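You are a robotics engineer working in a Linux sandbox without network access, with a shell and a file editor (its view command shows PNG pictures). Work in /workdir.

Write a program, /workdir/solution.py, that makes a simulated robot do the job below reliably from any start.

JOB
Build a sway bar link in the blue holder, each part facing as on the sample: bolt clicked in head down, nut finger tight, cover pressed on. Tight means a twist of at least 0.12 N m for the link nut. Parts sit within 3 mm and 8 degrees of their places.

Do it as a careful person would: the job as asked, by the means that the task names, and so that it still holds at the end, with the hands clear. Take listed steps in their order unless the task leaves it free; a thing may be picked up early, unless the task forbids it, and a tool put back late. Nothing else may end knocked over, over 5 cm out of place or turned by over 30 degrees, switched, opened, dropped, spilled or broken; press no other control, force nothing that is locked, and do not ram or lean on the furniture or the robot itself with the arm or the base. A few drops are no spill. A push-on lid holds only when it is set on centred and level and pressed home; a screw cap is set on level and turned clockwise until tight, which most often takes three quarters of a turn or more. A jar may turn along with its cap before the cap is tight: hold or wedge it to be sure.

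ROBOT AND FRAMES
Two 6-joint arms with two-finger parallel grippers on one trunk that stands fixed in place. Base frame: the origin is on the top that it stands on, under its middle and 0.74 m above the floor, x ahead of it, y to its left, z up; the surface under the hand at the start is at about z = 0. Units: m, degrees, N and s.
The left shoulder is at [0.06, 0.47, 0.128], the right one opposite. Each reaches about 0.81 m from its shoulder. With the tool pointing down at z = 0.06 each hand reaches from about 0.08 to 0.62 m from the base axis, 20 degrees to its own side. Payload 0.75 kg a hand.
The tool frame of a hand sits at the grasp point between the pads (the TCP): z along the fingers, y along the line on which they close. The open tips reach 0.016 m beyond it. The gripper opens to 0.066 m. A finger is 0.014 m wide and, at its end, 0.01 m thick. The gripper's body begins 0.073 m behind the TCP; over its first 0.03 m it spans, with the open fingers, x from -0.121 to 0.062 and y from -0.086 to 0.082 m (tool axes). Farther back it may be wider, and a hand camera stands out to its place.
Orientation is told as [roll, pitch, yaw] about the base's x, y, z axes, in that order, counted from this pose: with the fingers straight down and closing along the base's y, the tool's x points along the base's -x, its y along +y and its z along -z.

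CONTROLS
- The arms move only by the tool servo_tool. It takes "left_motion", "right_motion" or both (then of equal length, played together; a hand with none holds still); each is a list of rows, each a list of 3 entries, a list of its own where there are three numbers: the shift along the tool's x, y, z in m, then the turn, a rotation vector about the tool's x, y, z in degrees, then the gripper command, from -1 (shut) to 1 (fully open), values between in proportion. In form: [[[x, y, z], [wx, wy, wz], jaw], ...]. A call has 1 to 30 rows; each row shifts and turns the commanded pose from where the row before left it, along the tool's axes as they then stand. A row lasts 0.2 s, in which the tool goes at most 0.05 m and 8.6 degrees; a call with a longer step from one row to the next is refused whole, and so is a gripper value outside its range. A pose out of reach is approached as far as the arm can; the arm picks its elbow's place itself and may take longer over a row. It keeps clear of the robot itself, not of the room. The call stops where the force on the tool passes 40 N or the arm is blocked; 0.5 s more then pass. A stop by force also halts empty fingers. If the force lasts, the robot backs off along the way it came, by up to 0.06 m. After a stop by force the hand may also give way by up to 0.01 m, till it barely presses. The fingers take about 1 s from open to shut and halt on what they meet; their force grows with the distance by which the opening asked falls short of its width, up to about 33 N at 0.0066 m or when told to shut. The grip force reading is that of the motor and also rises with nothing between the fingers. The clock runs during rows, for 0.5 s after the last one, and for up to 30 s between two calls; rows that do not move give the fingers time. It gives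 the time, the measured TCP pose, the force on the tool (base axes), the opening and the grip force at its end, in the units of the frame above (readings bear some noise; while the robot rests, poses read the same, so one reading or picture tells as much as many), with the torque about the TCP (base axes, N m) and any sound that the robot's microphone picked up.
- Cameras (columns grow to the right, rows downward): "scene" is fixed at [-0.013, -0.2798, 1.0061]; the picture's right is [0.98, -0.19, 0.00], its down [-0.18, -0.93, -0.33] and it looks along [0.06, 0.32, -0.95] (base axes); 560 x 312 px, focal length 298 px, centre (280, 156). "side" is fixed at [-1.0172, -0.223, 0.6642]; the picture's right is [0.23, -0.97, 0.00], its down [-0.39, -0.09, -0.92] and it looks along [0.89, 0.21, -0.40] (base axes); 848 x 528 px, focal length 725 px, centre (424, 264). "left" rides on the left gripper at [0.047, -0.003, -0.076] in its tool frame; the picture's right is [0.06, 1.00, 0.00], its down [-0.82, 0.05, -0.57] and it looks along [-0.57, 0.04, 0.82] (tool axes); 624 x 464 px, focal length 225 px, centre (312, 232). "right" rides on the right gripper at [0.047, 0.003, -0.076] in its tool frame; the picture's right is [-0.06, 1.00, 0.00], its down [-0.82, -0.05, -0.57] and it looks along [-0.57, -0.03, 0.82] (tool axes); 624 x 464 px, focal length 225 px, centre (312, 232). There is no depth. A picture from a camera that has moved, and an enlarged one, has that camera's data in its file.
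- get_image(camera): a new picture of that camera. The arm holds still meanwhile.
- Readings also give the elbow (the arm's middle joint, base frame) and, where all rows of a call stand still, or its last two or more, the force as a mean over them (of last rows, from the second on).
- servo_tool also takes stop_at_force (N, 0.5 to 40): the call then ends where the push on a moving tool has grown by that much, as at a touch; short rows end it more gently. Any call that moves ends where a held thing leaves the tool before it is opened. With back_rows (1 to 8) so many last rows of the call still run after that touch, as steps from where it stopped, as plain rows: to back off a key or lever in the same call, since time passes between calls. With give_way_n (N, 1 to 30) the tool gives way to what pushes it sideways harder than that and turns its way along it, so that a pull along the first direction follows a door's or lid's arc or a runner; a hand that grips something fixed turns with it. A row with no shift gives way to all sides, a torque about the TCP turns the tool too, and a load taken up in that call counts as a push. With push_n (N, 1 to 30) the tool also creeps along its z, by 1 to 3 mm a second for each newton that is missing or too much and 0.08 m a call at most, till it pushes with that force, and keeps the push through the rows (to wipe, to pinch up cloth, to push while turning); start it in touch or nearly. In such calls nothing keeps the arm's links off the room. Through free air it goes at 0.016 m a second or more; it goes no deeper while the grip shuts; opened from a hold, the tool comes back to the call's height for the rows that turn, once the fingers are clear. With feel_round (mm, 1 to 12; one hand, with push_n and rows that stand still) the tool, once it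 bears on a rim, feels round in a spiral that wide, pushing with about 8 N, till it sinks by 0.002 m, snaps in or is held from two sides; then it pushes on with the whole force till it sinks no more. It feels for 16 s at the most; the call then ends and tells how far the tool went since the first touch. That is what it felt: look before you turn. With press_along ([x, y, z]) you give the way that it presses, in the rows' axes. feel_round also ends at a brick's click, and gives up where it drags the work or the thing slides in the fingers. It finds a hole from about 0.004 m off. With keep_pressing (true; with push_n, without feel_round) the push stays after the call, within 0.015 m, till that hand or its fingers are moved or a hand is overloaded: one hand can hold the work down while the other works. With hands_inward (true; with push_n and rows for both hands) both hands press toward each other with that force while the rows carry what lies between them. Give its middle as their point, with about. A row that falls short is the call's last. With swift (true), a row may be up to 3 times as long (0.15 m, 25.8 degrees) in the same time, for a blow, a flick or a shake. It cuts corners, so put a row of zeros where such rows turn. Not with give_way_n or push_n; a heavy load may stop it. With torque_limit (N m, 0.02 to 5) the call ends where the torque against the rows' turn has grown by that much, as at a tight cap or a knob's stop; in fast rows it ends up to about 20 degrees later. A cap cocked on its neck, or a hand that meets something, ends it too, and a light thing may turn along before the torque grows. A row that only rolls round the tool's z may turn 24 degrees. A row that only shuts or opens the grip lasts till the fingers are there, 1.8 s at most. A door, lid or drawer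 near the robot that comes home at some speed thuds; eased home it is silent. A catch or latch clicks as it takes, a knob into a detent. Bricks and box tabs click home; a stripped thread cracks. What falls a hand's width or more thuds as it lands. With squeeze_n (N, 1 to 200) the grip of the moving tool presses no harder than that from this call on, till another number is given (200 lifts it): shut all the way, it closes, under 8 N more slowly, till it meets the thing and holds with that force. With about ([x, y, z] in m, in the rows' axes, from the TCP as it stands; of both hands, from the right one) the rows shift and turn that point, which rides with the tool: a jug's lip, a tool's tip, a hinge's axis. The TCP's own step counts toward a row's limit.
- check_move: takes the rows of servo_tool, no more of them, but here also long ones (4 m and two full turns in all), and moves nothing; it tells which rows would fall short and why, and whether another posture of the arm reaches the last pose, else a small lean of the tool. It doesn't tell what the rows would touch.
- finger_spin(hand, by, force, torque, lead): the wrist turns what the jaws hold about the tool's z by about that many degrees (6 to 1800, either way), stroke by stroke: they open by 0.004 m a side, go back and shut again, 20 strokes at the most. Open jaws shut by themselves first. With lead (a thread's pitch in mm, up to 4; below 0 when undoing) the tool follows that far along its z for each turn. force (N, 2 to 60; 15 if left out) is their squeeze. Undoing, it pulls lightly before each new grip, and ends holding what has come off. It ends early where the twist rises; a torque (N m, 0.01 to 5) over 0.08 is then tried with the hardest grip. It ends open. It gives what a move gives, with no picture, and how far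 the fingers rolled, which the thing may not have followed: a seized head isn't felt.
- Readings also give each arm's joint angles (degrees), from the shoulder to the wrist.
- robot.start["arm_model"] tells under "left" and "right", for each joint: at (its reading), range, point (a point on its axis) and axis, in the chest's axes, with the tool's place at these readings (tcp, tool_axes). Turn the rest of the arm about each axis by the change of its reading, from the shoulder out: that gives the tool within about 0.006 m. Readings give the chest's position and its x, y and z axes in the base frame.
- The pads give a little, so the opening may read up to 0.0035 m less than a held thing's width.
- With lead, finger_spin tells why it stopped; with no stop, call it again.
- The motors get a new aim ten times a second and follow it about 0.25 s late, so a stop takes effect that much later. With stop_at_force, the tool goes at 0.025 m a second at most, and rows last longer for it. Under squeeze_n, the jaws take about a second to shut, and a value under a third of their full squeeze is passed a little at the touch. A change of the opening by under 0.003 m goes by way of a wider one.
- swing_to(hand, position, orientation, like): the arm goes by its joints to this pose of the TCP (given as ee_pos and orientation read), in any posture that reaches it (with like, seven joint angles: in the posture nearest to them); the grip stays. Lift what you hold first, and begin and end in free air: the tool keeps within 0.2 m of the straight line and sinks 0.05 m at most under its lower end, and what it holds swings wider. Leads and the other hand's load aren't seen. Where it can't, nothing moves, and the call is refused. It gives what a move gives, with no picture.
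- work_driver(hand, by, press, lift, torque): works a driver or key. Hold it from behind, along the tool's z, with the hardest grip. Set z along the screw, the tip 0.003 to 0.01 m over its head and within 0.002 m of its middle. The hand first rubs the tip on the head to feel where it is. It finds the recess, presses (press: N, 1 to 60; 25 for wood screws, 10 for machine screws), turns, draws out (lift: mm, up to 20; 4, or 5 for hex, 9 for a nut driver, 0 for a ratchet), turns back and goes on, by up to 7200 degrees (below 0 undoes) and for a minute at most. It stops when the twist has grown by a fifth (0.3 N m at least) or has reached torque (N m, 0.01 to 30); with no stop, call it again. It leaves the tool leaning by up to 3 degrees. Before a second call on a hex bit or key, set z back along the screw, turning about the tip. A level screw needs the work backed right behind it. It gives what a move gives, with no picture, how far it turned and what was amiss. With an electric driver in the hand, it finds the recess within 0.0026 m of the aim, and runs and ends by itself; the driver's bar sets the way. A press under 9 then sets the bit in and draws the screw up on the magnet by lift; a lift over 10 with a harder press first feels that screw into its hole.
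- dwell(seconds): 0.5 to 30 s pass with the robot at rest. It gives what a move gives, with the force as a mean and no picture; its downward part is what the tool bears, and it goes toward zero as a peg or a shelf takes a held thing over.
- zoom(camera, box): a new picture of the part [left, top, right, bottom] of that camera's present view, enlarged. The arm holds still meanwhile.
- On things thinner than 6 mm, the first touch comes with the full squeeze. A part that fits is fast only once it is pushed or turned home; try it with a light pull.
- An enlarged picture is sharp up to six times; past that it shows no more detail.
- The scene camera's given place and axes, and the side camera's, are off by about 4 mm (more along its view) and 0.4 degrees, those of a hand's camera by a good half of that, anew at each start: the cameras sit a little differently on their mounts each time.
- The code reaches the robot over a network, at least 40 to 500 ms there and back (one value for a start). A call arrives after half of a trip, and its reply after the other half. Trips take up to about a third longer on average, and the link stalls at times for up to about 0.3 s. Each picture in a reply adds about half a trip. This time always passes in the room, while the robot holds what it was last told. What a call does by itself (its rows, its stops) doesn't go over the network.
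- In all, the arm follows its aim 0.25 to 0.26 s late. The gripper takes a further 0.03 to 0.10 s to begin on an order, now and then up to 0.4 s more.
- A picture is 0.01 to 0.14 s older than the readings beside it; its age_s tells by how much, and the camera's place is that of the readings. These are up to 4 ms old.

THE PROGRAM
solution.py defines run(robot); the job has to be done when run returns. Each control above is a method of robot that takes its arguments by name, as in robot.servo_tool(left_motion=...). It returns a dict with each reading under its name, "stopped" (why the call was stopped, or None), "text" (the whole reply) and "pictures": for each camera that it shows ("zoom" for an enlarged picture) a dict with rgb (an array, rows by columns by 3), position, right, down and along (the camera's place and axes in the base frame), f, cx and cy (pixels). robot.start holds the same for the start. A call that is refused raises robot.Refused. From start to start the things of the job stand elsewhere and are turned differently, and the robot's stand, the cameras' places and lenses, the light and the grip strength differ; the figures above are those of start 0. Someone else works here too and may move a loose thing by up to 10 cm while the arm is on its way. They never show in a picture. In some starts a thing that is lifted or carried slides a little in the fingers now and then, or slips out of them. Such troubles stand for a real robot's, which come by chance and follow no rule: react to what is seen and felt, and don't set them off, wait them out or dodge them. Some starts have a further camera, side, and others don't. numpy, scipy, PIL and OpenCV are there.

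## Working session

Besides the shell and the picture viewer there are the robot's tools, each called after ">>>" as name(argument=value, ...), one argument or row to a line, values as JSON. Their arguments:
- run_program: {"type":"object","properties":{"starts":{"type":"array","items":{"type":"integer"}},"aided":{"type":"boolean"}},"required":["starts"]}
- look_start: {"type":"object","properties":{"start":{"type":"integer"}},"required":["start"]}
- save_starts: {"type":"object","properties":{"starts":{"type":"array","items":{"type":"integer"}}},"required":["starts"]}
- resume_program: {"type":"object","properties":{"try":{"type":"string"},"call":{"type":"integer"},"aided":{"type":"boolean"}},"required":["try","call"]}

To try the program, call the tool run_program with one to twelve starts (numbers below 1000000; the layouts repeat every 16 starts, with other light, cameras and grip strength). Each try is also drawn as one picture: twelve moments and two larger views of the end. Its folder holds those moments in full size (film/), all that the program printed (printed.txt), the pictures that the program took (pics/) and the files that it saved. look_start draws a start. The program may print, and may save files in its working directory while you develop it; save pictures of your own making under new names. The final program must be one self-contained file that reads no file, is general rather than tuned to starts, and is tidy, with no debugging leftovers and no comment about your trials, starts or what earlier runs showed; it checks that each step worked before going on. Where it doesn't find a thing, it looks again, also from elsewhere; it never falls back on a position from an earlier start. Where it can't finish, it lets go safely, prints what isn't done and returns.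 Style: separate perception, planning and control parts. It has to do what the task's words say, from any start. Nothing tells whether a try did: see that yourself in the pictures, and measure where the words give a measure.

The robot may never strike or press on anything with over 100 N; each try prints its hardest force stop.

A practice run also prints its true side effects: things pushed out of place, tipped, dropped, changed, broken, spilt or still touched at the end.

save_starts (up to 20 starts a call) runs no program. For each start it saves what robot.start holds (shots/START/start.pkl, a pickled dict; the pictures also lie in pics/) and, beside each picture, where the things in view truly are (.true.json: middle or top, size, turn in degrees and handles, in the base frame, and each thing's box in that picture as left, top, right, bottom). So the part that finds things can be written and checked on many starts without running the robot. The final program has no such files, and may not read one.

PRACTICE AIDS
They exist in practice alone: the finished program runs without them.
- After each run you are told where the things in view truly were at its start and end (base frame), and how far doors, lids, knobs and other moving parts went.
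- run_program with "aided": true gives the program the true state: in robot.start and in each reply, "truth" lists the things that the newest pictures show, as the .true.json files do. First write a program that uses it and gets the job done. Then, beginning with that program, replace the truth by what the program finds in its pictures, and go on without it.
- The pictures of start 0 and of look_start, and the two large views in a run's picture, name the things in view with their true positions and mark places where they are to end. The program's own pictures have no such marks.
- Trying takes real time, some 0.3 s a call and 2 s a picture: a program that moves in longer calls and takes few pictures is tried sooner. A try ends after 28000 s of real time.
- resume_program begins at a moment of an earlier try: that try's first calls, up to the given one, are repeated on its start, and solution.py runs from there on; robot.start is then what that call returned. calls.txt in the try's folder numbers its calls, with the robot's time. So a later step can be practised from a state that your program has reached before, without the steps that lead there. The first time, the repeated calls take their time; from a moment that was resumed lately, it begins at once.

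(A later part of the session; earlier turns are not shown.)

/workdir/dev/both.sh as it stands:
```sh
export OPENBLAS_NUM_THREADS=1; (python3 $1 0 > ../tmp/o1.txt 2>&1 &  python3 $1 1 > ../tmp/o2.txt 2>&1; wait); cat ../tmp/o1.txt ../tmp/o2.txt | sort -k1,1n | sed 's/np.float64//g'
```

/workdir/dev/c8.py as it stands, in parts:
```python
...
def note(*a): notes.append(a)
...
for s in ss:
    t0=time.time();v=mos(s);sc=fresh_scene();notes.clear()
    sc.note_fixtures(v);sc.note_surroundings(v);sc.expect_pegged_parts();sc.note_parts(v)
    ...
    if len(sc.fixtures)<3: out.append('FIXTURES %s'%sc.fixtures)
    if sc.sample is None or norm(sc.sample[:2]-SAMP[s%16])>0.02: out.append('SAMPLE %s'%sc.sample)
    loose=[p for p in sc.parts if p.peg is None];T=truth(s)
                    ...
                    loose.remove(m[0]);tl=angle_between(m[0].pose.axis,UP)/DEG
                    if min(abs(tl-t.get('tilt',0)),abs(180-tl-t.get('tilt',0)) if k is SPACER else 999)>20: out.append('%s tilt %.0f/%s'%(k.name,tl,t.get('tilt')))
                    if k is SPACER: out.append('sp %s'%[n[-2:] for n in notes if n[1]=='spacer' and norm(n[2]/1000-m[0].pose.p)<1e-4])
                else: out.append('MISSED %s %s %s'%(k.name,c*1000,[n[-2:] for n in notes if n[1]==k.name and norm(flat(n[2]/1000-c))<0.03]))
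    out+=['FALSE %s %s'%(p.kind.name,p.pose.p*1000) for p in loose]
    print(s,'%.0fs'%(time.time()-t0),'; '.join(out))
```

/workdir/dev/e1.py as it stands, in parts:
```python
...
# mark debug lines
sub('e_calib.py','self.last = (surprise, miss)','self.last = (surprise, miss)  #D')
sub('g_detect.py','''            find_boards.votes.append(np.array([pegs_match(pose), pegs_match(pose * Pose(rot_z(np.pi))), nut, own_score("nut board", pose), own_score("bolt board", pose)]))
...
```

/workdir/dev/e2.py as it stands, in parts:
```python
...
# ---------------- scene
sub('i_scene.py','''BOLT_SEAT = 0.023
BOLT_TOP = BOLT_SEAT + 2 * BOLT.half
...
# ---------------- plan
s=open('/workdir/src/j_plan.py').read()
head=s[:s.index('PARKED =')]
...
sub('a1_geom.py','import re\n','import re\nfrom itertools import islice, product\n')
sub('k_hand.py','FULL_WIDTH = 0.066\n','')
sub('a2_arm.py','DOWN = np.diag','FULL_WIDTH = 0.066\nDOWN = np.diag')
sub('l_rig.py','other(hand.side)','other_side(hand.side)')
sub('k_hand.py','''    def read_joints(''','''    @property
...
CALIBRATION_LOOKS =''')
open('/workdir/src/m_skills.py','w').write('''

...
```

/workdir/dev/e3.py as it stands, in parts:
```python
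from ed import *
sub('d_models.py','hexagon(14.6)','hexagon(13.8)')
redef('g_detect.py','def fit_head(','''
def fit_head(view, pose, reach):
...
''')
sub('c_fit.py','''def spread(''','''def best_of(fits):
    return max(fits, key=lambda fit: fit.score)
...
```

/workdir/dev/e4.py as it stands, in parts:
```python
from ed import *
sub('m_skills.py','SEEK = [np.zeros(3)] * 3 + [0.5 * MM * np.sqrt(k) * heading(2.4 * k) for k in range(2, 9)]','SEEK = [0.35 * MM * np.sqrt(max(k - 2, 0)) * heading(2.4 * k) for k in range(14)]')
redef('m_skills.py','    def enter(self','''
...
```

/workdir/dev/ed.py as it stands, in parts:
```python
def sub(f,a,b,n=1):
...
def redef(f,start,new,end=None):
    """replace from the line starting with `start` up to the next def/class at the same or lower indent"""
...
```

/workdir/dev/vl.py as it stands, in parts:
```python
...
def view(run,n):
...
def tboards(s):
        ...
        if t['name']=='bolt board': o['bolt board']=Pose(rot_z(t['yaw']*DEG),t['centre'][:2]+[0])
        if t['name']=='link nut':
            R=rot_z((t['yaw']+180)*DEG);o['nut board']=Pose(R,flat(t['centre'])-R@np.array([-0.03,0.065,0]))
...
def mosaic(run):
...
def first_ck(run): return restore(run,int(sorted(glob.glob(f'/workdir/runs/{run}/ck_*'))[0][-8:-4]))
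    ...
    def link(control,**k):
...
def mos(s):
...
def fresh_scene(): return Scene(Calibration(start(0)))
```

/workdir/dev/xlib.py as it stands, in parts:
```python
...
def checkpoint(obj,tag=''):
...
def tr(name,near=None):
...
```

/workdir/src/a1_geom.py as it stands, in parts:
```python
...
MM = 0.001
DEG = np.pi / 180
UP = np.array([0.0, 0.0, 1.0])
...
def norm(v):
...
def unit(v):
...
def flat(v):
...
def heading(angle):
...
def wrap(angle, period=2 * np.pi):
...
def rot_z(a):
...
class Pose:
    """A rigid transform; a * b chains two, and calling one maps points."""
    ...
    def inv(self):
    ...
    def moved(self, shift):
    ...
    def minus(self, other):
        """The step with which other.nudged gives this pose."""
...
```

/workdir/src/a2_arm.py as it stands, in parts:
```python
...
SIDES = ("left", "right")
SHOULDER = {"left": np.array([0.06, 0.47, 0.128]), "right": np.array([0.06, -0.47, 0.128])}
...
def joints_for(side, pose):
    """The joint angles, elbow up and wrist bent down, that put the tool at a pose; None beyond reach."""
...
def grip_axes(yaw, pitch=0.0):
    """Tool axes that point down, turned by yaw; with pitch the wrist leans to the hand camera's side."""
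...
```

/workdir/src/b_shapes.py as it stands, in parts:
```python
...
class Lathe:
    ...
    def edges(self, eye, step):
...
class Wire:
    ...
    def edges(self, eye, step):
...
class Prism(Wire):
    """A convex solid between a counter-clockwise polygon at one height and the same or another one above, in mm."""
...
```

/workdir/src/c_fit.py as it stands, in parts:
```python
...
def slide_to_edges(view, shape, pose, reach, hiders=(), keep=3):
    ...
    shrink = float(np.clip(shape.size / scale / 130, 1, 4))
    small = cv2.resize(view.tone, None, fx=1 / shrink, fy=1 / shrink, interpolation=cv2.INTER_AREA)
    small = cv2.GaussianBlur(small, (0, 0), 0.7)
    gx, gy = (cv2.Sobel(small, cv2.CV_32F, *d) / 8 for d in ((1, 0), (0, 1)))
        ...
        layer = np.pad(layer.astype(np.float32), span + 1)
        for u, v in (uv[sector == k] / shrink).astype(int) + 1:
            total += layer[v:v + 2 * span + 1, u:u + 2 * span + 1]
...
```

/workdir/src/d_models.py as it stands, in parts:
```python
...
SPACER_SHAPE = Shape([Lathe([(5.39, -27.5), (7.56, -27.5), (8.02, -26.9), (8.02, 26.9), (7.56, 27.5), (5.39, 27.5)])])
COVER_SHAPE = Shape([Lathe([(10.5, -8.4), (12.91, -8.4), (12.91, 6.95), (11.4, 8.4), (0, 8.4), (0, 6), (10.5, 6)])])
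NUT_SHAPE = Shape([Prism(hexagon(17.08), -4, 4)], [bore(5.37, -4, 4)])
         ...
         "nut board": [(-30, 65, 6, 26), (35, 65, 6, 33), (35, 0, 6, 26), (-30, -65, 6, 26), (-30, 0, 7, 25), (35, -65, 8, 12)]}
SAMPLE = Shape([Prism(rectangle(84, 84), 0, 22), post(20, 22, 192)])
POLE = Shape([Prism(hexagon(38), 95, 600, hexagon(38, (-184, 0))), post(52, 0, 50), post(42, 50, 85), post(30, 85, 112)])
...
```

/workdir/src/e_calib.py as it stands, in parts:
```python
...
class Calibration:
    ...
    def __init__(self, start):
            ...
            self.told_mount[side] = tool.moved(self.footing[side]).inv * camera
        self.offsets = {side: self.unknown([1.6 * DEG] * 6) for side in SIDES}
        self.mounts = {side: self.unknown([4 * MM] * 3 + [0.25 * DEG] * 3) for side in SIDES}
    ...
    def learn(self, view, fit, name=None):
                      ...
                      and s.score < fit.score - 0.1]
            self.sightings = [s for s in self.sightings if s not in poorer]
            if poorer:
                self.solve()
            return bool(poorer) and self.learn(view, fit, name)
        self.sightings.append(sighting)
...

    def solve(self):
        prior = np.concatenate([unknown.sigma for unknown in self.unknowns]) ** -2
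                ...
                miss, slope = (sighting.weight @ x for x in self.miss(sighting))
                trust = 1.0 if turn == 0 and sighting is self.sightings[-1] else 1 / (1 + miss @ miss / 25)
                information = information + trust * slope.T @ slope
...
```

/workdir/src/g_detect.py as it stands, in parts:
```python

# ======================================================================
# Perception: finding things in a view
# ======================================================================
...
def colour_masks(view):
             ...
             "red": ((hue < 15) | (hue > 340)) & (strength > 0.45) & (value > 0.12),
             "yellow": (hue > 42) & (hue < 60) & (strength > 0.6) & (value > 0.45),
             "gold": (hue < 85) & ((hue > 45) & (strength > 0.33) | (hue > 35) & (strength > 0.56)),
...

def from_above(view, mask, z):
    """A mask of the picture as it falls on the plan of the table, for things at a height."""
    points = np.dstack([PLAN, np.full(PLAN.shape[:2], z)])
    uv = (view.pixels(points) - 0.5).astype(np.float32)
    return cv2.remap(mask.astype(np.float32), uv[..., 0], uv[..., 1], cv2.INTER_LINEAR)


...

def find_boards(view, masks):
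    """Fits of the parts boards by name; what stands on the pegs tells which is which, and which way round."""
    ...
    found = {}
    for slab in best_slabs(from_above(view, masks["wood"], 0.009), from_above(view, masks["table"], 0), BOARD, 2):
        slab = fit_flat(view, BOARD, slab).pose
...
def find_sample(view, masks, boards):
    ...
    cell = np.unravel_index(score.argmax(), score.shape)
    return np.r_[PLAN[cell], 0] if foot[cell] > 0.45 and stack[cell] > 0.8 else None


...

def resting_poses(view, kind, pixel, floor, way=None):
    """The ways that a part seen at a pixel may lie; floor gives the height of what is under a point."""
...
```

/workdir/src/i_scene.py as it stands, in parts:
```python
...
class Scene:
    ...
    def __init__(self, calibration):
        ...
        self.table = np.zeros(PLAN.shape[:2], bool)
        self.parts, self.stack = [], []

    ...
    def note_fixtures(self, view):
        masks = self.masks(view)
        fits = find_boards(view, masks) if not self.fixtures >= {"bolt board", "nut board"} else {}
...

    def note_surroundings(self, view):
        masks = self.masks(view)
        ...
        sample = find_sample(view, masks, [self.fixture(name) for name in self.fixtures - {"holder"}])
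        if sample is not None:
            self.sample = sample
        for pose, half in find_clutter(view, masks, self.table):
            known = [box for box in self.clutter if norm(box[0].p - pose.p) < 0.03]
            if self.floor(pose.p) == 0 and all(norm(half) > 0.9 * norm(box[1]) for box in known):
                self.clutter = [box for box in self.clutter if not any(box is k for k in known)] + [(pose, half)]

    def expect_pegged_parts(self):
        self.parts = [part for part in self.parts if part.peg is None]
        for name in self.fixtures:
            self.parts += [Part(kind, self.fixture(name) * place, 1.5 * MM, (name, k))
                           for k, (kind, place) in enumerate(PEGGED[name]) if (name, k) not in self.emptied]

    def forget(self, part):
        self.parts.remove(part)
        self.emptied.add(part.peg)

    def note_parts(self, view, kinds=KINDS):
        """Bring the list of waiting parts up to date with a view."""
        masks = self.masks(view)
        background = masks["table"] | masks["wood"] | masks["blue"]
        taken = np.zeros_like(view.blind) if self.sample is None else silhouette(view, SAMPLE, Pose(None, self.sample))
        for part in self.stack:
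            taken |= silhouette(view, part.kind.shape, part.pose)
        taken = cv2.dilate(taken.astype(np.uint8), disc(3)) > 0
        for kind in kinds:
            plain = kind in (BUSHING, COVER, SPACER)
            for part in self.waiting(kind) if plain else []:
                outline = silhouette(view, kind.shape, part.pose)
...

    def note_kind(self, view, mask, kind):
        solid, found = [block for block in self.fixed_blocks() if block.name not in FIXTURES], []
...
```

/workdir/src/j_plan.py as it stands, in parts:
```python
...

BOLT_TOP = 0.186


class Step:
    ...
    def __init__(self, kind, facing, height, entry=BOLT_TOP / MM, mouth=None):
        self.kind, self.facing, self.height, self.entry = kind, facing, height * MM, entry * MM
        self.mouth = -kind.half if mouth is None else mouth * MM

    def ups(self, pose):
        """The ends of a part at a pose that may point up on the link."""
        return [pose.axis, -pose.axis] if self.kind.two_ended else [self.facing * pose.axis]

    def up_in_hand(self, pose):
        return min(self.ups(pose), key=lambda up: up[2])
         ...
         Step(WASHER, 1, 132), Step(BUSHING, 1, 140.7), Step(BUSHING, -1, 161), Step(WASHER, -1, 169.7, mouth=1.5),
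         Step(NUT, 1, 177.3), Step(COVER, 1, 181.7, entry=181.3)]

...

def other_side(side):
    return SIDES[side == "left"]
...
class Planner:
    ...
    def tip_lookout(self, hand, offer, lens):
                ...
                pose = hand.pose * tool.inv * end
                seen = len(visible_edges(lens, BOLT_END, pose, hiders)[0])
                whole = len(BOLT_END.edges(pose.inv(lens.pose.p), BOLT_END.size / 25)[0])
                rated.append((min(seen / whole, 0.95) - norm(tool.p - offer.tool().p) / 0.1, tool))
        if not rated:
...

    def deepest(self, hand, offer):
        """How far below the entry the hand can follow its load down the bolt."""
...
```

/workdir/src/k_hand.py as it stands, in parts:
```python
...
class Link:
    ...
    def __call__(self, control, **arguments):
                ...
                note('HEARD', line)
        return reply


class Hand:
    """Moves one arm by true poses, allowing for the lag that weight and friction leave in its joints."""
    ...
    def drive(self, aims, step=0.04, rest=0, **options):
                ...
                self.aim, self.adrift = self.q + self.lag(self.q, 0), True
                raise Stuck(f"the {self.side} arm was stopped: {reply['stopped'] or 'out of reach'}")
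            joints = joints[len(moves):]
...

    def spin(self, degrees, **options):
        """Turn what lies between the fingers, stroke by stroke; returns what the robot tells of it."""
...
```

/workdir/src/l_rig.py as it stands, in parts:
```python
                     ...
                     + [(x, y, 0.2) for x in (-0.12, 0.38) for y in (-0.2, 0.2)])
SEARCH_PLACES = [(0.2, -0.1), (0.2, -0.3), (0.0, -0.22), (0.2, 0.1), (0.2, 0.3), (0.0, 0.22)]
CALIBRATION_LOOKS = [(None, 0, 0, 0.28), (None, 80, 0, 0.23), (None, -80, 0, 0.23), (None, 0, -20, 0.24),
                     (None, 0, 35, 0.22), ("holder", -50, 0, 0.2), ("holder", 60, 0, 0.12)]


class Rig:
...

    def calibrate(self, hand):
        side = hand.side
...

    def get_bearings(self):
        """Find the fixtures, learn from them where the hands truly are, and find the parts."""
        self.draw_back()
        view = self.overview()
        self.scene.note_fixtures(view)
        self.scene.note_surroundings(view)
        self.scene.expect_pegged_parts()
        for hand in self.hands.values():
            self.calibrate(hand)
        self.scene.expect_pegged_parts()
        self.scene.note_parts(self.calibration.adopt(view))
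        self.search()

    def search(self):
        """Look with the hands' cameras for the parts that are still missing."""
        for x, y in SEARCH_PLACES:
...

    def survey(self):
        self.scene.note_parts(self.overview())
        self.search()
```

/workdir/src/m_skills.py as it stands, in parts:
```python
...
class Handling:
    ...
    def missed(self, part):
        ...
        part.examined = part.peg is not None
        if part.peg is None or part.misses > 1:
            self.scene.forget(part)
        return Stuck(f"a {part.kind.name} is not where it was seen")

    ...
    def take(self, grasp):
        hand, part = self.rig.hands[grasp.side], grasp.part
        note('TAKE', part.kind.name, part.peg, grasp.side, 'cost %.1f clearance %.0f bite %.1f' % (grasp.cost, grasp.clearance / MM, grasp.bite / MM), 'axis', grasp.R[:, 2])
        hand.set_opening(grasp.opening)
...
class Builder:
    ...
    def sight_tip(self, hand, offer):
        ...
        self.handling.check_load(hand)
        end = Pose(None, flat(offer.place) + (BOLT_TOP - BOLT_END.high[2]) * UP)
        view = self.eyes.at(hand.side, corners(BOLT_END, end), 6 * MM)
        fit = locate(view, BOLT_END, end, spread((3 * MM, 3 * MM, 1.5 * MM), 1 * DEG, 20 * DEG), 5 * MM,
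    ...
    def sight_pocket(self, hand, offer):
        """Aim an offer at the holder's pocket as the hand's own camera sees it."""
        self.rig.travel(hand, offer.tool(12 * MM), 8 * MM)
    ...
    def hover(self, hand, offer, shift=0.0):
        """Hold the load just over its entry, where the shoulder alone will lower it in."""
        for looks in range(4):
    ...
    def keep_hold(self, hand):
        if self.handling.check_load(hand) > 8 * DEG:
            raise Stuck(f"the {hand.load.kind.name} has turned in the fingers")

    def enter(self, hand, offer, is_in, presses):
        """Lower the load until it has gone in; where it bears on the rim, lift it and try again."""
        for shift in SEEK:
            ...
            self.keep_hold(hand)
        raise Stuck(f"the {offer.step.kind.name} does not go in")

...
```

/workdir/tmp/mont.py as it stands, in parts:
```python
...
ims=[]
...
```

```bash
cd /workdir/dev; python3 - <<'E'
from ed import *
sub('d_models.py','''SAMPLE = Shape([Prism(rectangle(84, 84), 0, 22), post(20, 22, 192)])''','''SAMPLE = Shape([Prism(rectangle(78, 78), 0, 20), Placed(COVER_SHAPE, Pose(None, (0, 0, 0.1795)))])
SAMPLE_BULK = Shape([post(58, 0, 22), post(20, 22, 192)])''')
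sub('d_models.py','''[(10.5, -8.4), (12.91, -8.4), (12.91, 6.95), (11.4, 8.4), (0, 8.4), (0, 6), (10.5, 6)]''','''[(10.8, -8.6), (13.23, -8.6), (13.23, 7.12), (11.7, 8.6), (0, 8.6), (0, 6), (10.8, 6)]''')
sub('c_fit.py','''    small = cv2.resize(view.tone, None, fx=1 / shrink, fy=1 / shrink, interpolation=cv2.INTER_AREA)
''','''    low, high = (np.clip(x, 0, view.size).astype(int) for x in (uv.min(0) - reach / scale - 16, uv.max(0) + reach / scale + 16))
    small = cv2.resize(view.tone[low[1]:high[1], low[0]:high[0]], None, fx=1 / shrink, fy=1 / shrink, interpolation=cv2.INTER_AREA)
''')
sub('c_fit.py','for u, v in (uv[sector == k] / shrink).astype(int) + 1:','for u, v in ((uv[sector == k] - low) / shrink).astype(int) + 1:')
sub('g_detect.py','''"yellow": (hue > 42) & (hue < 60) & (strength > 0.6) & (value > 0.45),''','''"yellow": (hue < 70) & ((hue > 42) & (strength > 0.6) | (hue > 47) & (strength > 0.4)) & (value > 0.45),''')
sub('g_detect.py','''def from_above(view, mask, z):
    """A mask of the picture as it falls on the plan of the table, for things at a height."""
    points = np.dstack([PLAN, np.full(PLAN.shape[:2], z)])
    uv = (view.pixels(points) - 0.5).astype(np.float32)
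    return cv2.remap(mask.astype(np.float32), uv[..., 0], uv[..., 1], cv2.INTER_LINEAR)
''','''def from_above(view, layer, z, plan=PLAN):
    """A layer of the picture as it falls on the plan of the table, for things at a height."""
    uv = (view.pixels(np.dstack([plan, np.full(plan.shape[:2], z)])) - 0.5).astype(np.float32)
    return cv2.remap(layer.astype(np.float32), uv[..., 0], uv[..., 1], cv2.INTER_LINEAR)
''')
sub('g_detect.py','''    return np.r_[PLAN[cell], 0] if foot[cell] > 0.45 and stack[cell] > 0.8 else None
''','''    if foot[cell] < 0.3 or stack[cell] < 0.6:
        return None
    fit = best_of(fit_flat(view, SAMPLE, Pose(rot_z(a * DEG), np.r_[PLAN[cell], 0]), 25 * MM) for a in range(0, 90, 10))
    note('sample', foot[cell], stack[cell], PLAN[cell], fit.pose.p, fit.score)
    return flat(fit.pose.p) if fit.score > 0.35 else None
''')
sub('g_detect.py','''def resting_poses(view''','''def dark_bores(view):
    """(pixel, contrast) of round black spots within a lighter rim, as the mouth of a standing spacer is."""
    plan = cv2.resize(PLAN, None, fx=2, fy=2)
    value = from_above(view, np.where(view.blind, 0, view.rgb.max(2) + 12.0), 2 * SPACER.half, plan)
    core, light = cv2.dilate(value, disc(3)), cv2.dilate(value, disc(1))
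    rim = np.min([np.roll(light, np.round(7 * heading(a)[:2]).astype(int), (0, 1)) for a in np.arange(12) * 30 * DEG], axis=0)
    contrast = (1 - core / np.maximum(rim, 1)) * (cv2.erode(value, disc(8)) > 0)
    spots = np.argwhere((contrast > 0.2) & (contrast == cv2.dilate(contrast, disc(6))))
    return [(view.pixels(np.r_[plan[i, j], 2 * SPACER.half]), float(contrast[i, j])) for i, j in spots]


def resting_poses(view''')
redef('i_scene.py','    def note_kind(self, view, mask, kind):','''
    def guesses(self, view, mask, kind):
        """Rough poses for each spot of a view that may be a part, with a test of how well a fitted pose matches it."""
        def match(pose):
            return colour_match(view, mask, kind.shape, pose)
        for pixel, way in blobs(view, mask, kind):
            poses = self.likely_poses(view, kind, pixel, way)
            if max(map(match, poses[:2])) > 0.25:
                yield poses, match
        for pixel, contrast in dark_bores(view) if kind is SPACER else []:
            top = view.at_height(pixel, 2 * kind.half + self.floor(view.at_height(pixel, 2 * kind.half + 4 * MM)))
            yield [Pose(None, top - kind.half * UP)], lambda pose, contrast=contrast: 0.4 + contrast

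    def explains(self, view, kind, point):
        """Whether a known part lies on the line of sight to a point."""
        return any(norm(np.cross(part.pose.p - point, unit(point - view.pose.p))) < (5 if part.kind is kind else 10) * MM
                   for part in self.parts)

    def note_kind(self, view, mask, kind):
        solid, found = [block for block in self.fixed_blocks() if block.name not in FIXTURES], []
        for poses, match in self.guesses(view, mask, kind):
            if self.on_table(poses[0].p) and not self.explains(view, kind, poses[0].p):
                fit = best_fit(view, kind, poses, height=2 * MM)
                note('   seen', kind.name, fit.pose.p * 1000, fit.pose.axis, round(fit.score, 2), round(match(fit.pose), 2))
                free = min(block.distance(fit.pose.p) for block in solid) > 0
                if free and fit.score > 0.25 and match(fit.pose) > 0.4 and fit.score + match(fit.pose) > 0.85:
                    doubted = any(own is kind and norm(place - fit.pose.p) < 0.015 for own, place in self.mirages)
                    found.append((fit.score + match(fit.pose) - doubted, fit.pose))
        for _, pose in sorted(found, key=lambda x: -x[0])[:kind.count]:
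            twin = [part for part in self.waiting(kind) if norm(part.pose.p - pose.p) < 0.8 * kind.width]
            if not any(norm(part.pose.p - pose.p) < 4 * MM for part in twin):
                for part in twin:
                    self.forget(part)
                if kind is not SPACER or self.lacks(kind):
                    self.parts.append(Part(kind, pose, 3 * MM))
''')
sub('i_scene.py','self.parts, self.stack = [], []','self.parts, self.stack, self.mirages = [], [], []')
sub('i_scene.py','silhouette(view, SAMPLE, Pose(None, self.sample))','silhouette(view, SAMPLE_BULK, Pose(None, self.sample))')
E
sed -i "s/if min(abs(tl-t.get('tilt',0))/if k is SPACER and min(abs(tl-t.get('tilt',0))/; s/norm(sc.sample\[:2\]-SAMP\[s%16\])>0.02/norm(sc.sample[:2]-SAMP[s%16])>0.008/" c8.py
python3 - <<'E'
s=open('/workdir/dev/c8.py').read()
s=s.replace("v=mos(s);sc=fresh_scene();","v=mos(s);v.told=v.pose=Pose(*pickle.load(open(f'/workdir/tmp/mos/{s}.pkl','rb'))['true']);sc=fresh_scene();")
s=s.replace("    print(s,'%.0fs'","    out.append('other %s'%sorted([round(n[-2]+n[-1],2) for n in notes if n[1]=='spacer'])[-3:]);out.append('smp %s'%[(round(float(n[1]),2),round(float(n[2]),2),round(n[-1],2)) for n in notes if n[0]=='sample'])\n    print(s,'%.0fs'")
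s=s.replace("if n[1]=='spacer'","if n[0]!='sample' and n[1]=='spacer'").replace("if n[1]==k.name","if n[0]!='sample' and n[1]==k.name")
open('/workdir/dev/c8.py','w').write(s)
E
bash both.sh c8.py
```

```text
19 7s sp [(0.57, 0.77), (0.57, 1.15)]; other [1.06, 1.34, 1.72]; smp [(0.98, 1.0, 0.57)]
20 7s sp [(0.59, 0.68), (0.59, 1.25)]; other [1.19, 1.27, 1.84]; smp [(0.9, 1.59, 0.48)]
21 6s sp [(0.67, 0.84)]; other [0.67, 1.03, 1.51]; smp [(0.86, 2.32, 0.53)]
25 6s sp [(0.63, 0.94)]; other [0.99, 1.0, 1.57]; smp [(0.87, 2.13, 0.53)]
27 6s sp [(0.65, 0.67), (0.64, 1.1)]; other [1.32, 1.34, 1.74]; smp [(0.91, 2.57, 0.61)]
29 6s SAMPLE [ 0.33 -0.14  0.  ]; sp [(0.67, 1.03)]; other [0.71, 0.91, 1.7]; smp [(0.93, 2.74, 0.54)]
32 8s sp [(0.62, 1.02)]; other [0.65, 1.12, 1.64]; smp [(0.91, 2.63, 0.57)]
33 8s SAMPLE [-0.08  0.09  0.  ]; sp [(0.65, 0.68), (0.65, 1.24), (0.65, 1.24)]; other [1.4, 1.89, 1.89]; smp [(0.89, 1.63, 0.57)]
35 13s sp [(0.66, 0.79), (0.66, 1.22)]; other [1.06, 1.45, 1.88]; smp [(0.98, 1.02, 0.58)]
38 8s sp [(0.56, 0.97)]; other [1.05, 1.13, 1.53]; smp [(0.87, 2.27, 0.55)]
43 10s sp [(0.6, 0.97)]; other [0.99, 1.16, 1.57]; smp [(0.9, 1.82, 0.54)]
46 10s sp [(0.44, 0.84)]; other [0.95, 1.03, 1.28]; smp [(0.9, 2.29, 0.57)]
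49 8s SAMPLE None; sp [(0.7, 1.24)]; other [1.05, 1.42, 1.94]; smp []
51 10s sp [(0.74, 1.09)]; other [1.15, 1.15, 1.83]; smp [(0.96, 1.34, 0.56)]
64 8s sp [(0.61, 1.08)]; other [0.9, 1.08, 1.69]; smp [(0.9, 1.54, 0.54)]
66 8s sp [(0.71, 0.96)]; other [1.06, 1.18, 1.67]; smp [(0.91, 2.53, 0.53)]
68 9s sp [(0.63, 0.68), (0.63, 1.25)]; other [1.31, 1.39, 1.88]; smp [(0.91, 1.85, 0.59)]
69 8s sp [(0.71, 0.83)]; other [0.99, 1.07, 1.54]; smp [(0.89, 2.21, 0.57)]
70 10s sp [(0.67, 0.83)]; other [1.09, 1.24, 1.5]; smp [(0.9, 2.36, 0.61)]
71 11s SAMPLE [ 0.3  -0.14  0.  ]; sp [(0.64, 1.04)]; other [0.61, 0.82, 1.68]; smp [(0.9, 2.47, 0.59)]
73 9s sp [(0.69, 0.7), (0.69, 1.04)]; other [1.0, 1.39, 1.73]; smp [(0.34, 1.79, 0.65)]
74 8s sp [(0.64, 0.45), (0.64, 0.62)]; other [1.03, 1.09, 1.26]; smp [(0.89, 1.8, 0.57)]
76 10s sp [(0.71, 0.93)]; other [1.02, 1.34, 1.64]; smp [(0.89, 2.54, 0.56)]
77 11s sp [(0.56, 1.17)]; other [0.93, 1.02, 1.73]; smp [(0.96, 1.28, 0.57)]
78 7s sp [(0.62, 1.22)]; other [0.96, 1.01, 1.84]; smp [(0.95, 1.31, 0.51)]
79 7s sp [(0.68, 0.85)]; other [0.59, 1.15, 1.53]; smp [(0.9, 2.34, 0.57)]
```

```bash
cd /workdir/dev; python3 - <<'E'
from vl import *
O=[];M=[]
for d in sorted(glob.glob('/workdir/runs/030*')):
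    c=first_ck(d.split('/')[-1]).calibration
    for s in SIDES: O.append(c.slip(s)/DEG);M.append(c.mounts[s].value*np.repeat([1000,1/DEG],3))
    if d.endswith('66'): print(O[-1])
O=np.array(O);M=np.array(M);print('offs rms',np.sqrt((O**2).mean(0)),'mean',O.mean(0),'max',np.abs(O).max(0));print('mount',M.mean(0),M.std(0))
E
grep 'fixture' ../runs/030_start66/notes.txt | tail -7 | cut -c1-130;  grep 'fixture' ../runs/030_start71/notes.txt | tail -3 | cut -c1-130; grep 'fixture' ../runs/030_start74/notes.txt | tail -3 | cut -c1-130
```

```text
[ 2.66  1.38 -0.74 -7.86  0.43 -2.2 ]
offs rms [0.88 0.57 0.43 2.64 1.17 2.39] mean [ 0.09 -0.26 -0.07 -0.04  0.04 -0.8 ] max [2.66 1.57 1.15 7.86 2.85 4.27]
mount [-0.06  0.08  0.21  0.02  0.1  -0.02] [1.76 1.25 2.49 0.14 0.13 0.05]
[34] fixture right nut board doubt 20.6 score 0.78 True 5.806880060796758 [-50.01   8.44   6.18   2.31   7.96  -3.79]
[36] fixture right nut board doubt 1.7 score 0.77 True 1.1449249447082326 [-1.33 -0.3   0.14  0.16  0.46 -0.06]
[38] fixture right nut board doubt 1.1 score 0.77 True 1.2468683381781596 [ 0.11 -0.21  0.08  0.33  0.24  0.04]
[41] fixture right nut board doubt 1.0 score 0.76 True 2.988174381353731 [-0.04 -0.31 -3.52  0.4   0.19  0.05]
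[43] fixture right nut board doubt 1.6 score 0.63 False 8.672437305221179 [-6.16 -7.4   0.07 -0.63  1.62  0.23]
[45] fixture right holder doubt 2.1 score 0.61 True 2.4589856431541532 [-0.95 -0.87 -3.05 -0.6  -0.88 -0.09]
[47] fixture right holder doubt 1.2 score 0.62 True 2.4953934154895863 [-1.44  0.33 -1.08 -0.18 -1.29  0.16]
[44] fixture right nut board doubt 2.0 score 0.52 True 2.5022913927949126 [ 0.99 -0.21  1.04 -0.49  0.26  0.16]
[47] fixture right holder doubt 1.7 score 0.60 True 1.2707961905744258 [-1.49 -0.09 -0.56  0.3  -0.76  0.09]
[49] fixture right holder doubt 0.8 score 0.66 False 6.621450359069815 [-0.09 -0.9  -4.85 -6.19 -0.37 -0.47]
[43] fixture right nut board doubt 1.2 score 0.62 True 2.5879542762514633 [ 1.31  1.35 -1.7  -0.06 -0.14  0.06]
[45] fixture right holder doubt 1.5 score 0.62 True 4.923945403805871 [ 0.12  3.39  0.57 -0.72 -1.01 -0.08]
[47] fixture right holder doubt 1.0 score 0.65 True 3.742646030599633 [-0.57  1.54  1.05 -0.86 -1.38  0.11]
```

```bash
cd /workdir/dev; python3 - <<'E'
from ed import *
# ---- calibration
sub('e_calib.py','self.unknown([1.6 * DEG] * 6)','self.unknown(np.array([1.3, 1.0, 0.9, 3.2, 1.7, 3.0]) * DEG)')
sub('e_calib.py','''            self.sightings = [s for s in self.sightings if s not in poorer]
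            if poorer:
                self.solve()
            return''','''            self.unlearn(poorer)
            return''')
sub('e_calib.py','''    def solve(self):''','''    def unlearn(self, sightings):
        if sightings:
            self.sightings = [s for s in self.sightings if s not in sightings]
            self.solve()

    def solve(self):''')
sub('e_calib.py','turn == 0 and sighting is self.sightings[-1]','turn == 0 and sighting is self.sightings[-1]')
# ---- scene
sub('i_scene.py','''    def note_surroundings(self, view):''','''    def follow_boards(self, view):
        """Find the boards again if they have been moved."""
        masks, fits = self.masks(view), None
        for name in self.fixtures - {"holder"}:
            shape, pose = self.stocked(name), self.fixture(name)
            score = fit_edges(view, shape, pose, spread(1.5 * MM, 0.3 * DEG), (2.5, 1.5, 1.2)).score
            if score < 0.4:
                slabs = [slab * Pose(rot_z(turn)) for slab in find_slabs(view, masks) for turn in (0, np.pi)]
                fits = [fit_flat(view, shape, slab) for slab in slabs if norm(slab.p - pose.p) < 0.13]
                fit = best_of(fits) if fits else Fit(view, pose)
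                note('board', name, score, fit.score, fit.pose.p - pose.p)
                if fit.score > max(0.45, score + 0.15):
                    self.calibration.place_landmark(name, fit.pose)
                    self.calibration.learn(view, fit, name)

    def note_surroundings(self, view):''')
sub('i_scene.py','masks, fits = self.masks(view), None','masks = self.masks(view)')
sub('g_detect.py','''def find_boards(view, masks):''','''def find_slabs(view, masks):
    return best_slabs(from_above(view, masks["wood"], 0.009), from_above(view, masks["table"], 0), BOARD, 2)


def find_boards(view, masks):''')
sub('g_detect.py','''    for slab in best_slabs(from_above(view, masks["wood"], 0.009), from_above(view, masks["table"], 0), BOARD, 2):''','''    for slab in find_slabs(view, masks):''')
redef('i_scene.py','    def expect_pegged_parts(self):','''
    def expect_pegged_parts(self):
        """Put the parts that are still on their pegs where their boards are now believed to be."""
        misses = {part.peg: part.misses for part in self.parts}
        self.parts = [part for part in self.parts if part.peg is None]
        for name in self.fixtures:
            for k, (kind, place) in enumerate(PEGGED[name]):
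                if (name, k) not in self.emptied:
                    self.parts.append(Part(kind, self.fixture(name) * place, 1.5 * MM, (name, k)))
                    self.parts[-1].misses = misses.get((name, k), 0)

    def note_layout(self, view):
        self.note_fixtures(view)
        self.note_surroundings(view)
        self.expect_pegged_parts()

    def unknown(self):
        """The names of the things that have not been found."""
        return ([name for name in FIXTURES if name not in self.fixtures] + ["sample"] * (self.sample is None)
                + [kind.name for kind in KINDS if self.lacks(kind)])
''')
sub('i_scene.py','''            if self.floor(pose.p) == 0 and all(norm(half) > 0.9 * norm(box[1]) for box in known):''','''            if self.floor(pose.p) == 0 and all(norm(half) > 0.9 * norm(box[1]) for box in known):''')
# ---- rig
redef('l_rig.py','    def calibrate(self, hand):','''
    def sight_from(self, hand, names, turn, pitch, distance):
        """Sight the nearest of some fixtures that the hand can get a look at in this way."""
        shoulder = SHOULDER[hand.side]
        for name in sorted(self.scene.fixtures & names, key=lambda name: norm(self.scene.fixture(name).p - shoulder)):
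            pose = self.planner.lookout(hand.side, self.scene.fixture(name).p, turn * DEG, pitch * DEG, distance, 20 * MM)
            if pose:
                self.travel(hand, pose)
                return self.sight_fixture(hand, name)
        return False

    def calibrate(self, hand):
        for looks in (FAR_LOOKS, FAR_LOOKS[:1] + FAR_LOOKS[:0:-1]):
            self.sight_fingertips(hand)
            boards = self.scene.fixtures - {"holder"} or {"holder"}
            taken = sum(self.sight_from(hand, boards, *look) for look in looks)
            self.sight_fingertips(hand)
            if taken >= 3:
                for look in NEAR_LOOKS:
                    self.sight_from(hand, {"holder"}, *look)
                return
            self.calibration.unlearn([s for s in self.calibration.sightings if s.source == hand.side])
        raise Stuck(f"the {hand.side} hand cannot tell where it is")
''')
sub('l_rig.py','''CALIBRATION_LOOKS = [(None, 0, 0, 0.28), (None, 80, 0, 0.23), (None, -80, 0, 0.23), (None, 0, -20, 0.24),
                     (None, 0, 35, 0.22), ("holder", -50, 0, 0.2), ("holder", 60, 0, 0.12)]
''','''FAR_LOOKS = [(0, 0, 0.28), (80, 0, 0.23), (-80, 0, 0.23), (0, -20, 0.24), (0, 30, 0.22)]
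NEAR_LOOKS = [(-50, 0, 0.2), (60, 0, 0.12)]
''')
redef('l_rig.py','    def get_bearings(self):','''
    def get_bearings(self):
        """Find the fixtures, learn from them where the hands truly are, and find the parts."""
        view = self.overview()
        self.scene.note_layout(view)
        if not self.scene.fixtures:
            raise Stuck("neither the holder nor a parts board is seen")
        for hand in self.hands.values():
            self.calibrate(hand)
        self.scene.note_layout(self.calibration.adopt(view))
        self.scene.note_parts(view)
        self.search(layout=True)
        if "holder" not in self.scene.fixtures:
            raise Stuck("the holder is not found")
''')
redef('l_rig.py','    def search(self):','''
    def search(self, layout=False):
        """Look with the hands' cameras for the parts that are still missing, or for the rest of the layout too."""
        for x, y in SEARCH_PLACES:
            kinds = [kind for kind in KINDS if self.scene.lacks(kind)]
            if kinds or layout and self.scene.unknown():
                note('search', self.scene.unknown(), x, y)
                hand = self.look_at(np.array([x, y, 0]), -10 * DEG, 0.25 if layout else 0.2)
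                around = [(x + dx, y + dy, 0) for dx in (-0.17, 0.17) for dy in (-0.17, 0.17)]
                view = self.eyes.mosaic(hand.side, np.array(around), 0.7 * MM)
                if layout:
                    self.scene.note_layout(view)
                self.scene.note_parts(view, kinds)
''')
redef('l_rig.py','    def survey(self):','''
    def survey(self):
        """Bring what is known of the table up to date."""
        view = self.overview()
        self.scene.follow_boards(view)
        self.scene.note_layout(view)
        self.scene.note_parts(view)
        self.search()
''')
sub('l_rig.py','SEARCH_PLACES = [(0.2, -0.1), (0.2, -0.3), (0.0, -0.22), (0.2, 0.1), (0.2, 0.3), (0.0, 0.22)]','SEARCH_PLACES = [(-0.02, 0.17), (0.2, 0.3), (0.22, 0.08), (0.22, -0.1), (0.2, -0.3), (-0.02, -0.2)]')
sub('i_scene.py','''        if sample is not None:
            self.sample = sample
''','''        if sample is not None and (self.sample is None or view.source == "scene"):
            self.sample = sample
''')
# ---- planning
sub('j_plan.py','''        self.mouth = -kind.half if mouth is None else mouth * MM
''','''        self.mouth = -kind.half if mouth is None else mouth * MM

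    def target(self, holder):
        """The shape at the top of the link that the part is aimed at, and its pose."""
        shape, height = (NUT.shape, NUT_HEIGHT) if self.kind is COVER else (BOLT_END, BOLT_TOP - BOLT_END.high[2])
        return shape, Pose(None, flat(holder) + height * UP)
''')
sub('j_plan.py','BOLT_TOP = 0.186\n','BOLT_TOP, NUT_HEIGHT, THREAD_PITCH = 0.186, 0.1773, 1.5 * MM\n')
sub('j_plan.py','Step(NUT, 1, 177.3)','Step(NUT, 1, NUT_HEIGHT / MM)')
sub('j_plan.py','''        end = Pose(None, flat(offer.place) + (BOLT_TOP - BOLT_END.high[2]) * UP)
''','''        shape, end = offer.step.target(offer.place)
''')
sub('j_plan.py','''                seen = len(visible_edges(lens, BOLT_END, pose, hiders)[0])
                whole = len(BOLT_END.edges(pose.inv(lens.pose.p), BOLT_END.size / 25)[0])
''','''                seen = len(visible_edges(lens, shape, pose, hiders)[0])
                whole = len(shape.edges(pose.inv(lens.pose.p), shape.size / 25)[0])
''')
sub('j_plan.py','''    def deepest(self, hand, offer):''','''    def over_link(self, side, height):
        """The pose, with the wrist not rolled, that has the fingertips' middle on the link's axis at a height."""
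        point = self.scene.fixture("holder").p + (height + TIP_Z) * UP
        return Pose(grip_axes(waist_toward(side, point)), point)

    def deepest(self, hand, offer):''')
# ---- hand
sub('j_plan.py','''def other_side(side):''','''class Halted(Stuck):
    """A move was cut short."""


def other_side(side):''')
sub('k_hand.py','''raise Stuck(f"the {self.side} arm was stopped''','''raise Halted(f"the {self.side} arm was stopped''')
redef('k_hand.py','    def spin(self, degrees, **options):','''
    def roll(self, angle):
        """Turn the wrist alone to an angle."""
        self.drive([np.r_[self.aim[:5], angle]])

    def twist(self, angle, step, torque):
        """Turn the wrist by an angle against a thread; returns whether the torque (N m) ended that."""
        try:
            self.drive([self.aim + angle * np.eye(6)[5]], step, torque_limit=torque)
        except Halted as halt:
            note('twist', halt, self.q[5] / DEG, self.torque, self.width)
            if "torque" not in str(halt):
                raise
            return True
        return False
''')
sub('k_hand.py','''        return reply

    @property
    def pose''','''        self.torque = np.array(reply[self.side + "_wrist_torque"], float)  #D
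        return reply

    @property
    def pose''')
# ---- skills
sub('m_skills.py','''        if part.peg is None or part.misses > 1:
            self.scene.forget(part)
''','''        if part.peg is None or part.misses > 2:
            self.scene.forget(part)
            self.scene.mirages.append((part.kind, part.pose.p))
''')
s=open('/workdir/src/m_skills.py').read()
i=s.index('# ======================================================================\n# Control: building the link')
open('/workdir/src/m_skills.py','w').write(s[:i].rstrip('\n')+'\n')
E
cat > ../src/n_build.py <<'E'


# ======================================================================
# Control: building the link
# ======================================================================

SEEK = [0.35 * MM * np.sqrt(max(k - 2, 0)) * heading(2.4 * k) for k in range(14)]
STROKE, TIGHT = 300 * DEG, 0.2


class Builder:
    """Puts the parts on the link."""

    def __init__(self, rig):
        self.rig, self.scene, self.eyes, self.planner = rig, rig.scene, rig.eyes, rig.planner
        self.handling, self.tight = Handling(rig), False

    def sight_tip(self, hand, offer):
        """Aim an offer at the top of the link as the hand's own camera sees it."""
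        self.rig.travel(hand, self.planner.tip_lookout(hand, offer, self.eyes.lens(hand.side)), 10 * MM)
        self.handling.check_load(hand)
        shape, pose = offer.step.target(offer.place)
        view = self.eyes.at(hand.side, corners(shape, pose), 8 * MM)
        hiders = self.rig.hiders(hand, [part for part in self.scene.stack if part.kind is (NUT if shape is NUT.shape else BOLT)])
        prior = spread((3 * MM, 3 * MM, 1.5 * MM), 1 * DEG, 20 * DEG)
        fit = best_of(locate(view, shape, start, prior, 7 * MM, hiders) for start in spins(shape, pose))
        note('tip', round(fit.score, 2), fit.count, (fit.pose.p - pose.p) * 1000)
        if fit.score < FOUND:
            raise Stuck("the top of the link is not seen")
        offer.place = fit.pose((offer.step.entry - pose.p[2]) * UP)

    def sight_pocket(self, hand, offer):
        """Aim an offer at the holder's pocket as the hand's own camera sees it."""
        self.rig.travel(hand, offer.tool(12 * MM), 8 * MM)
        self.rig.sight_fixture(hand, "holder")
        self.handling.check_load(hand)
        holder = self.scene.fixture("holder")
        offer.seat, offer.place = offer.step.seat(holder), holder.p + offer.step.entry * UP

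    def depth(self, hand, offer):
        return offer.place[2] - hand.pose(offer.mouth)[2]

    def hover(self, hand, offer, shift=0.0):
        """Hold the load just over its entry, where the shoulder alone will lower it in."""
        for looks in range(4):
            goal = hand.raised(offer.tool().moved(shift), 4 * MM, offer.mouth)
            if norm(goal(offer.mouth) - hand.pose(offer.mouth)) > 6 * MM:
                hand.slide(hand.raised(goal, 3 * MM, offer.mouth))
            if not hand.settle(goal, offer.mouth, (0.65 if looks else 0.4) * MM, (2 if looks else 1.5) * MM) and looks:
                return
            self.keep_hold(hand)

    def keep_hold(self, hand):
        if self.handling.check_load(hand) > 8 * DEG:
            raise Stuck(f"the {hand.load.kind.name} has turned in the fingers")

    def enter(self, hand, offer, is_in, presses):
        """Lower the load until it has gone in; where it bears on the rim, lift it and try again."""
        for shift in SEEK:
            self.hover(hand, offer, shift)
            hand.sink(6 * MM - self.depth(hand, offer), offer.mouth)
            note('sunk', (hand.pose(offer.mouth) - offer.place) * 1000)
            for press in presses:
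                if self.depth(hand, offer) > 2 * MM and not is_in():
                    hand.sink(press * MM, offer.mouth)
                    note('pressed', press, (hand.pose(offer.mouth) - offer.place) * 1000, hand.force)
            if is_in():
                return
            hand.sink(-4 * MM - self.depth(hand, offer), offer.mouth)
            self.keep_hold(hand)
        raise Stuck(f"the {offer.step.kind.name} does not go in")

    def hand_over(self, hand, step):
        """From here on the load belongs to the link."""
        pose = hand.pose * hand.load.pose if step.kind is NUT else step.seat(self.scene.fixture("holder"))
        self.scene.stack.append(Part(step.kind, pose, 0.0))
        hand.load = None

    def release(self, hand, offer, height):
        self.hand_over(hand, offer.step)
        hand.relax()
        self.handling.let_go(hand)
        hand.slide(offer.tool(height))

    def click_in(self, hand, offer, presses):
        heard = len(self.rig.link.sounds)
        self.enter(hand, offer, lambda: self.rig.link.latched(heard), presses)

    def seat_bolt(self, hand, offer):
        self.sight_pocket(hand, offer)
        self.click_in(hand, offer, (7, 10, 13))
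        self.release(hand, offer, 25 * MM)

    def thread_on(self, hand, offer):
        self.sight_tip(hand, offer)
        deepest = self.planner.deepest(hand, offer)
        self.enter(hand, offer, lambda: self.depth(hand, offer) > 7 * MM, (6, 7, 9))
        self.keep_hold(hand)
        while deepest - self.depth(hand, offer) > 4 * MM:
            depth = self.depth(hand, offer)
            hand.slide(offer.tool(-min(deepest, depth + 25 * MM)), free=False)
            note('down', (hand.pose(offer.mouth) - offer.place) * 1000)
            if self.depth(hand, offer) < depth + 2 * MM:
                break
        self.release(hand, offer, 8 * MM)

    def start_nut(self, hand, offer):
        """Set the nut on, turn it back till the thread seats, and then forward."""
        self.sight_tip(hand, offer)
        self.enter(hand, offer, lambda: self.depth(hand, offer) > 1.6 * MM, ())
        hand.roll(-STROKE / 2)
        note('rolled back', (hand.pose(offer.mouth) - offer.place) * 1000)
        self.hand_over(hand, offer.step)
        self.run_down(hand)

    def stroke(self, hand, nut):
        """Turn the gripped nut for as far as the wrist goes, slowly near its seat; returns whether it got tight."""
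        held, left = hand.pose.inv * nut.pose, STROKE / 2 - hand.aim[5]
        lead = THREAD_PITCH * left / (2 * np.pi)
        hand.sink(lead + 2 * MM, held.p)
        tight = hand.twist(left, 0.005 if nut.pose.p[2] - lead < NUT_HEIGHT + 2.5 * MM else 0.015, TIGHT)
        note('stroke', tight, hand.q[5] / DEG, ((hand.pose * held).p - nut.pose.p) * 1000, (hand.pose * held).p * 1000, hand.torque, hand.width)
        nut.pose = hand.pose * held
        return tight

    def sight_nut(self, hand, nut, reach):
        view = self.eyes.at(hand.side, corners(NUT.shape, nut.pose), reach + 3 * MM)
        level = Pose(rot_z(nut.pose.yaw), nut.pose.p)
        bolt = [hidden_by(BOLT_END, Pose(None, flat(level.p) + (BOLT_TOP - BOLT_END.high[2]) * UP))]
        prior = spread((4 * MM, 4 * MM, 2 * MM), 2 * DEG, 20 * DEG)
        fit = best_of(locate(view, NUT.shape, start, prior, reach, bolt, keep=2) for start in spins(NUT.shape, level))
        note('nut', round(fit.score, 2), fit.pose.minus(level) * np.repeat([1000, 1 / DEG], 3), fit.pose.p * 1000, tr('link nut'))
        if fit.score < FOUND:
            raise Stuck("the nut is not seen on the bolt")
        nut.pose = Pose(rot_z(fit.pose.yaw), fit.pose.p)

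    def grip_nut(self, hand, nut):
        """With the open fingers around the nut, wind the wrist back and shut them on two of its flats."""
        def grasp():
            yaw = waist_toward(hand.side, nut.pose.p) + STROKE / 2 - 15 * DEG + hand.calibration.slip(hand.side)[5] * -1
            return Pose(grip_axes(yaw + wrap(nut.pose.yaw + 30 * DEG - yaw, 60 * DEG)), nut.pose.p + (TIP_Z - 2 * MM) * UP)
        hand.roll(hand.read_joints(grasp())[5])
        self.sight_nut(hand, nut, 3 * MM)
        hand.settle(grasp(), (0, 0, TIP_Z), 0.5 * MM, 0.8 * MM)
        hand.open(0, rest=3)
        note('gripped', round(hand.width * 1000, 1), hand.q[5] / DEG)
        if abs(hand.width - NUT.width) > 2.5 * MM:
            raise Stuck("the fingers do not get hold of the nut")

    def run_down(self, hand):
        """Turn the nut that the fingers grip, stroke by stroke, until it is tight on its seat."""
        nut = self.scene.stack[-1]
        for _ in range(14):
            tight = self.stroke(hand, nut)
            if tight and nut.pose.p[2] > NUT_HEIGHT + 4 * MM:
                hand.twist(-60 * DEG, 0.005, 2 * TIGHT)
                nut.pose, tight = nut.pose * Pose(rot_z(60 * DEG)), False
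            hand.relax()
            hand.open(NUT.width + 11 * MM)
            if tight:
                self.tight = True
                return hand.rise(BOLT_TOP + 8 * MM - hand.pose(TIP_Z * UP)[2])
            self.grip_nut(hand, nut)
        raise Stuck("the nut does not get tight")

    def press_cover(self, hand, offer):
        self.sight_tip(hand, offer)
        self.click_in(hand, offer, (6, 9, 13, 18))
        hand.sink(6 * MM, offer.mouth)
        self.release(hand, offer, 14 * MM)

    def mount(self, step):
        hand, offer = self.handling.fetch(step)
        note('OFFER', hand.side, 'cost %.1f' % offer.cost, joints_for(hand.side, offer.tool()) / DEG)
        checkpoint(self.rig, 'held ' + step.kind.name)  #D
        {BOLT: self.seat_bolt, NUT: self.start_nut, COVER: self.press_cover}.get(step.kind, self.thread_on)(hand, offer)
E
python3 - <<'E'
from vl import *
print(np.array(hexagon(17.08)))
E
```

```text
[[ 8.54  4.93]
 [ 0.    9.86]
 [-8.54  4.93]
 [-8.54 -4.93]
 [-0.   -9.86]
 [ 8.54 -4.93]]
```

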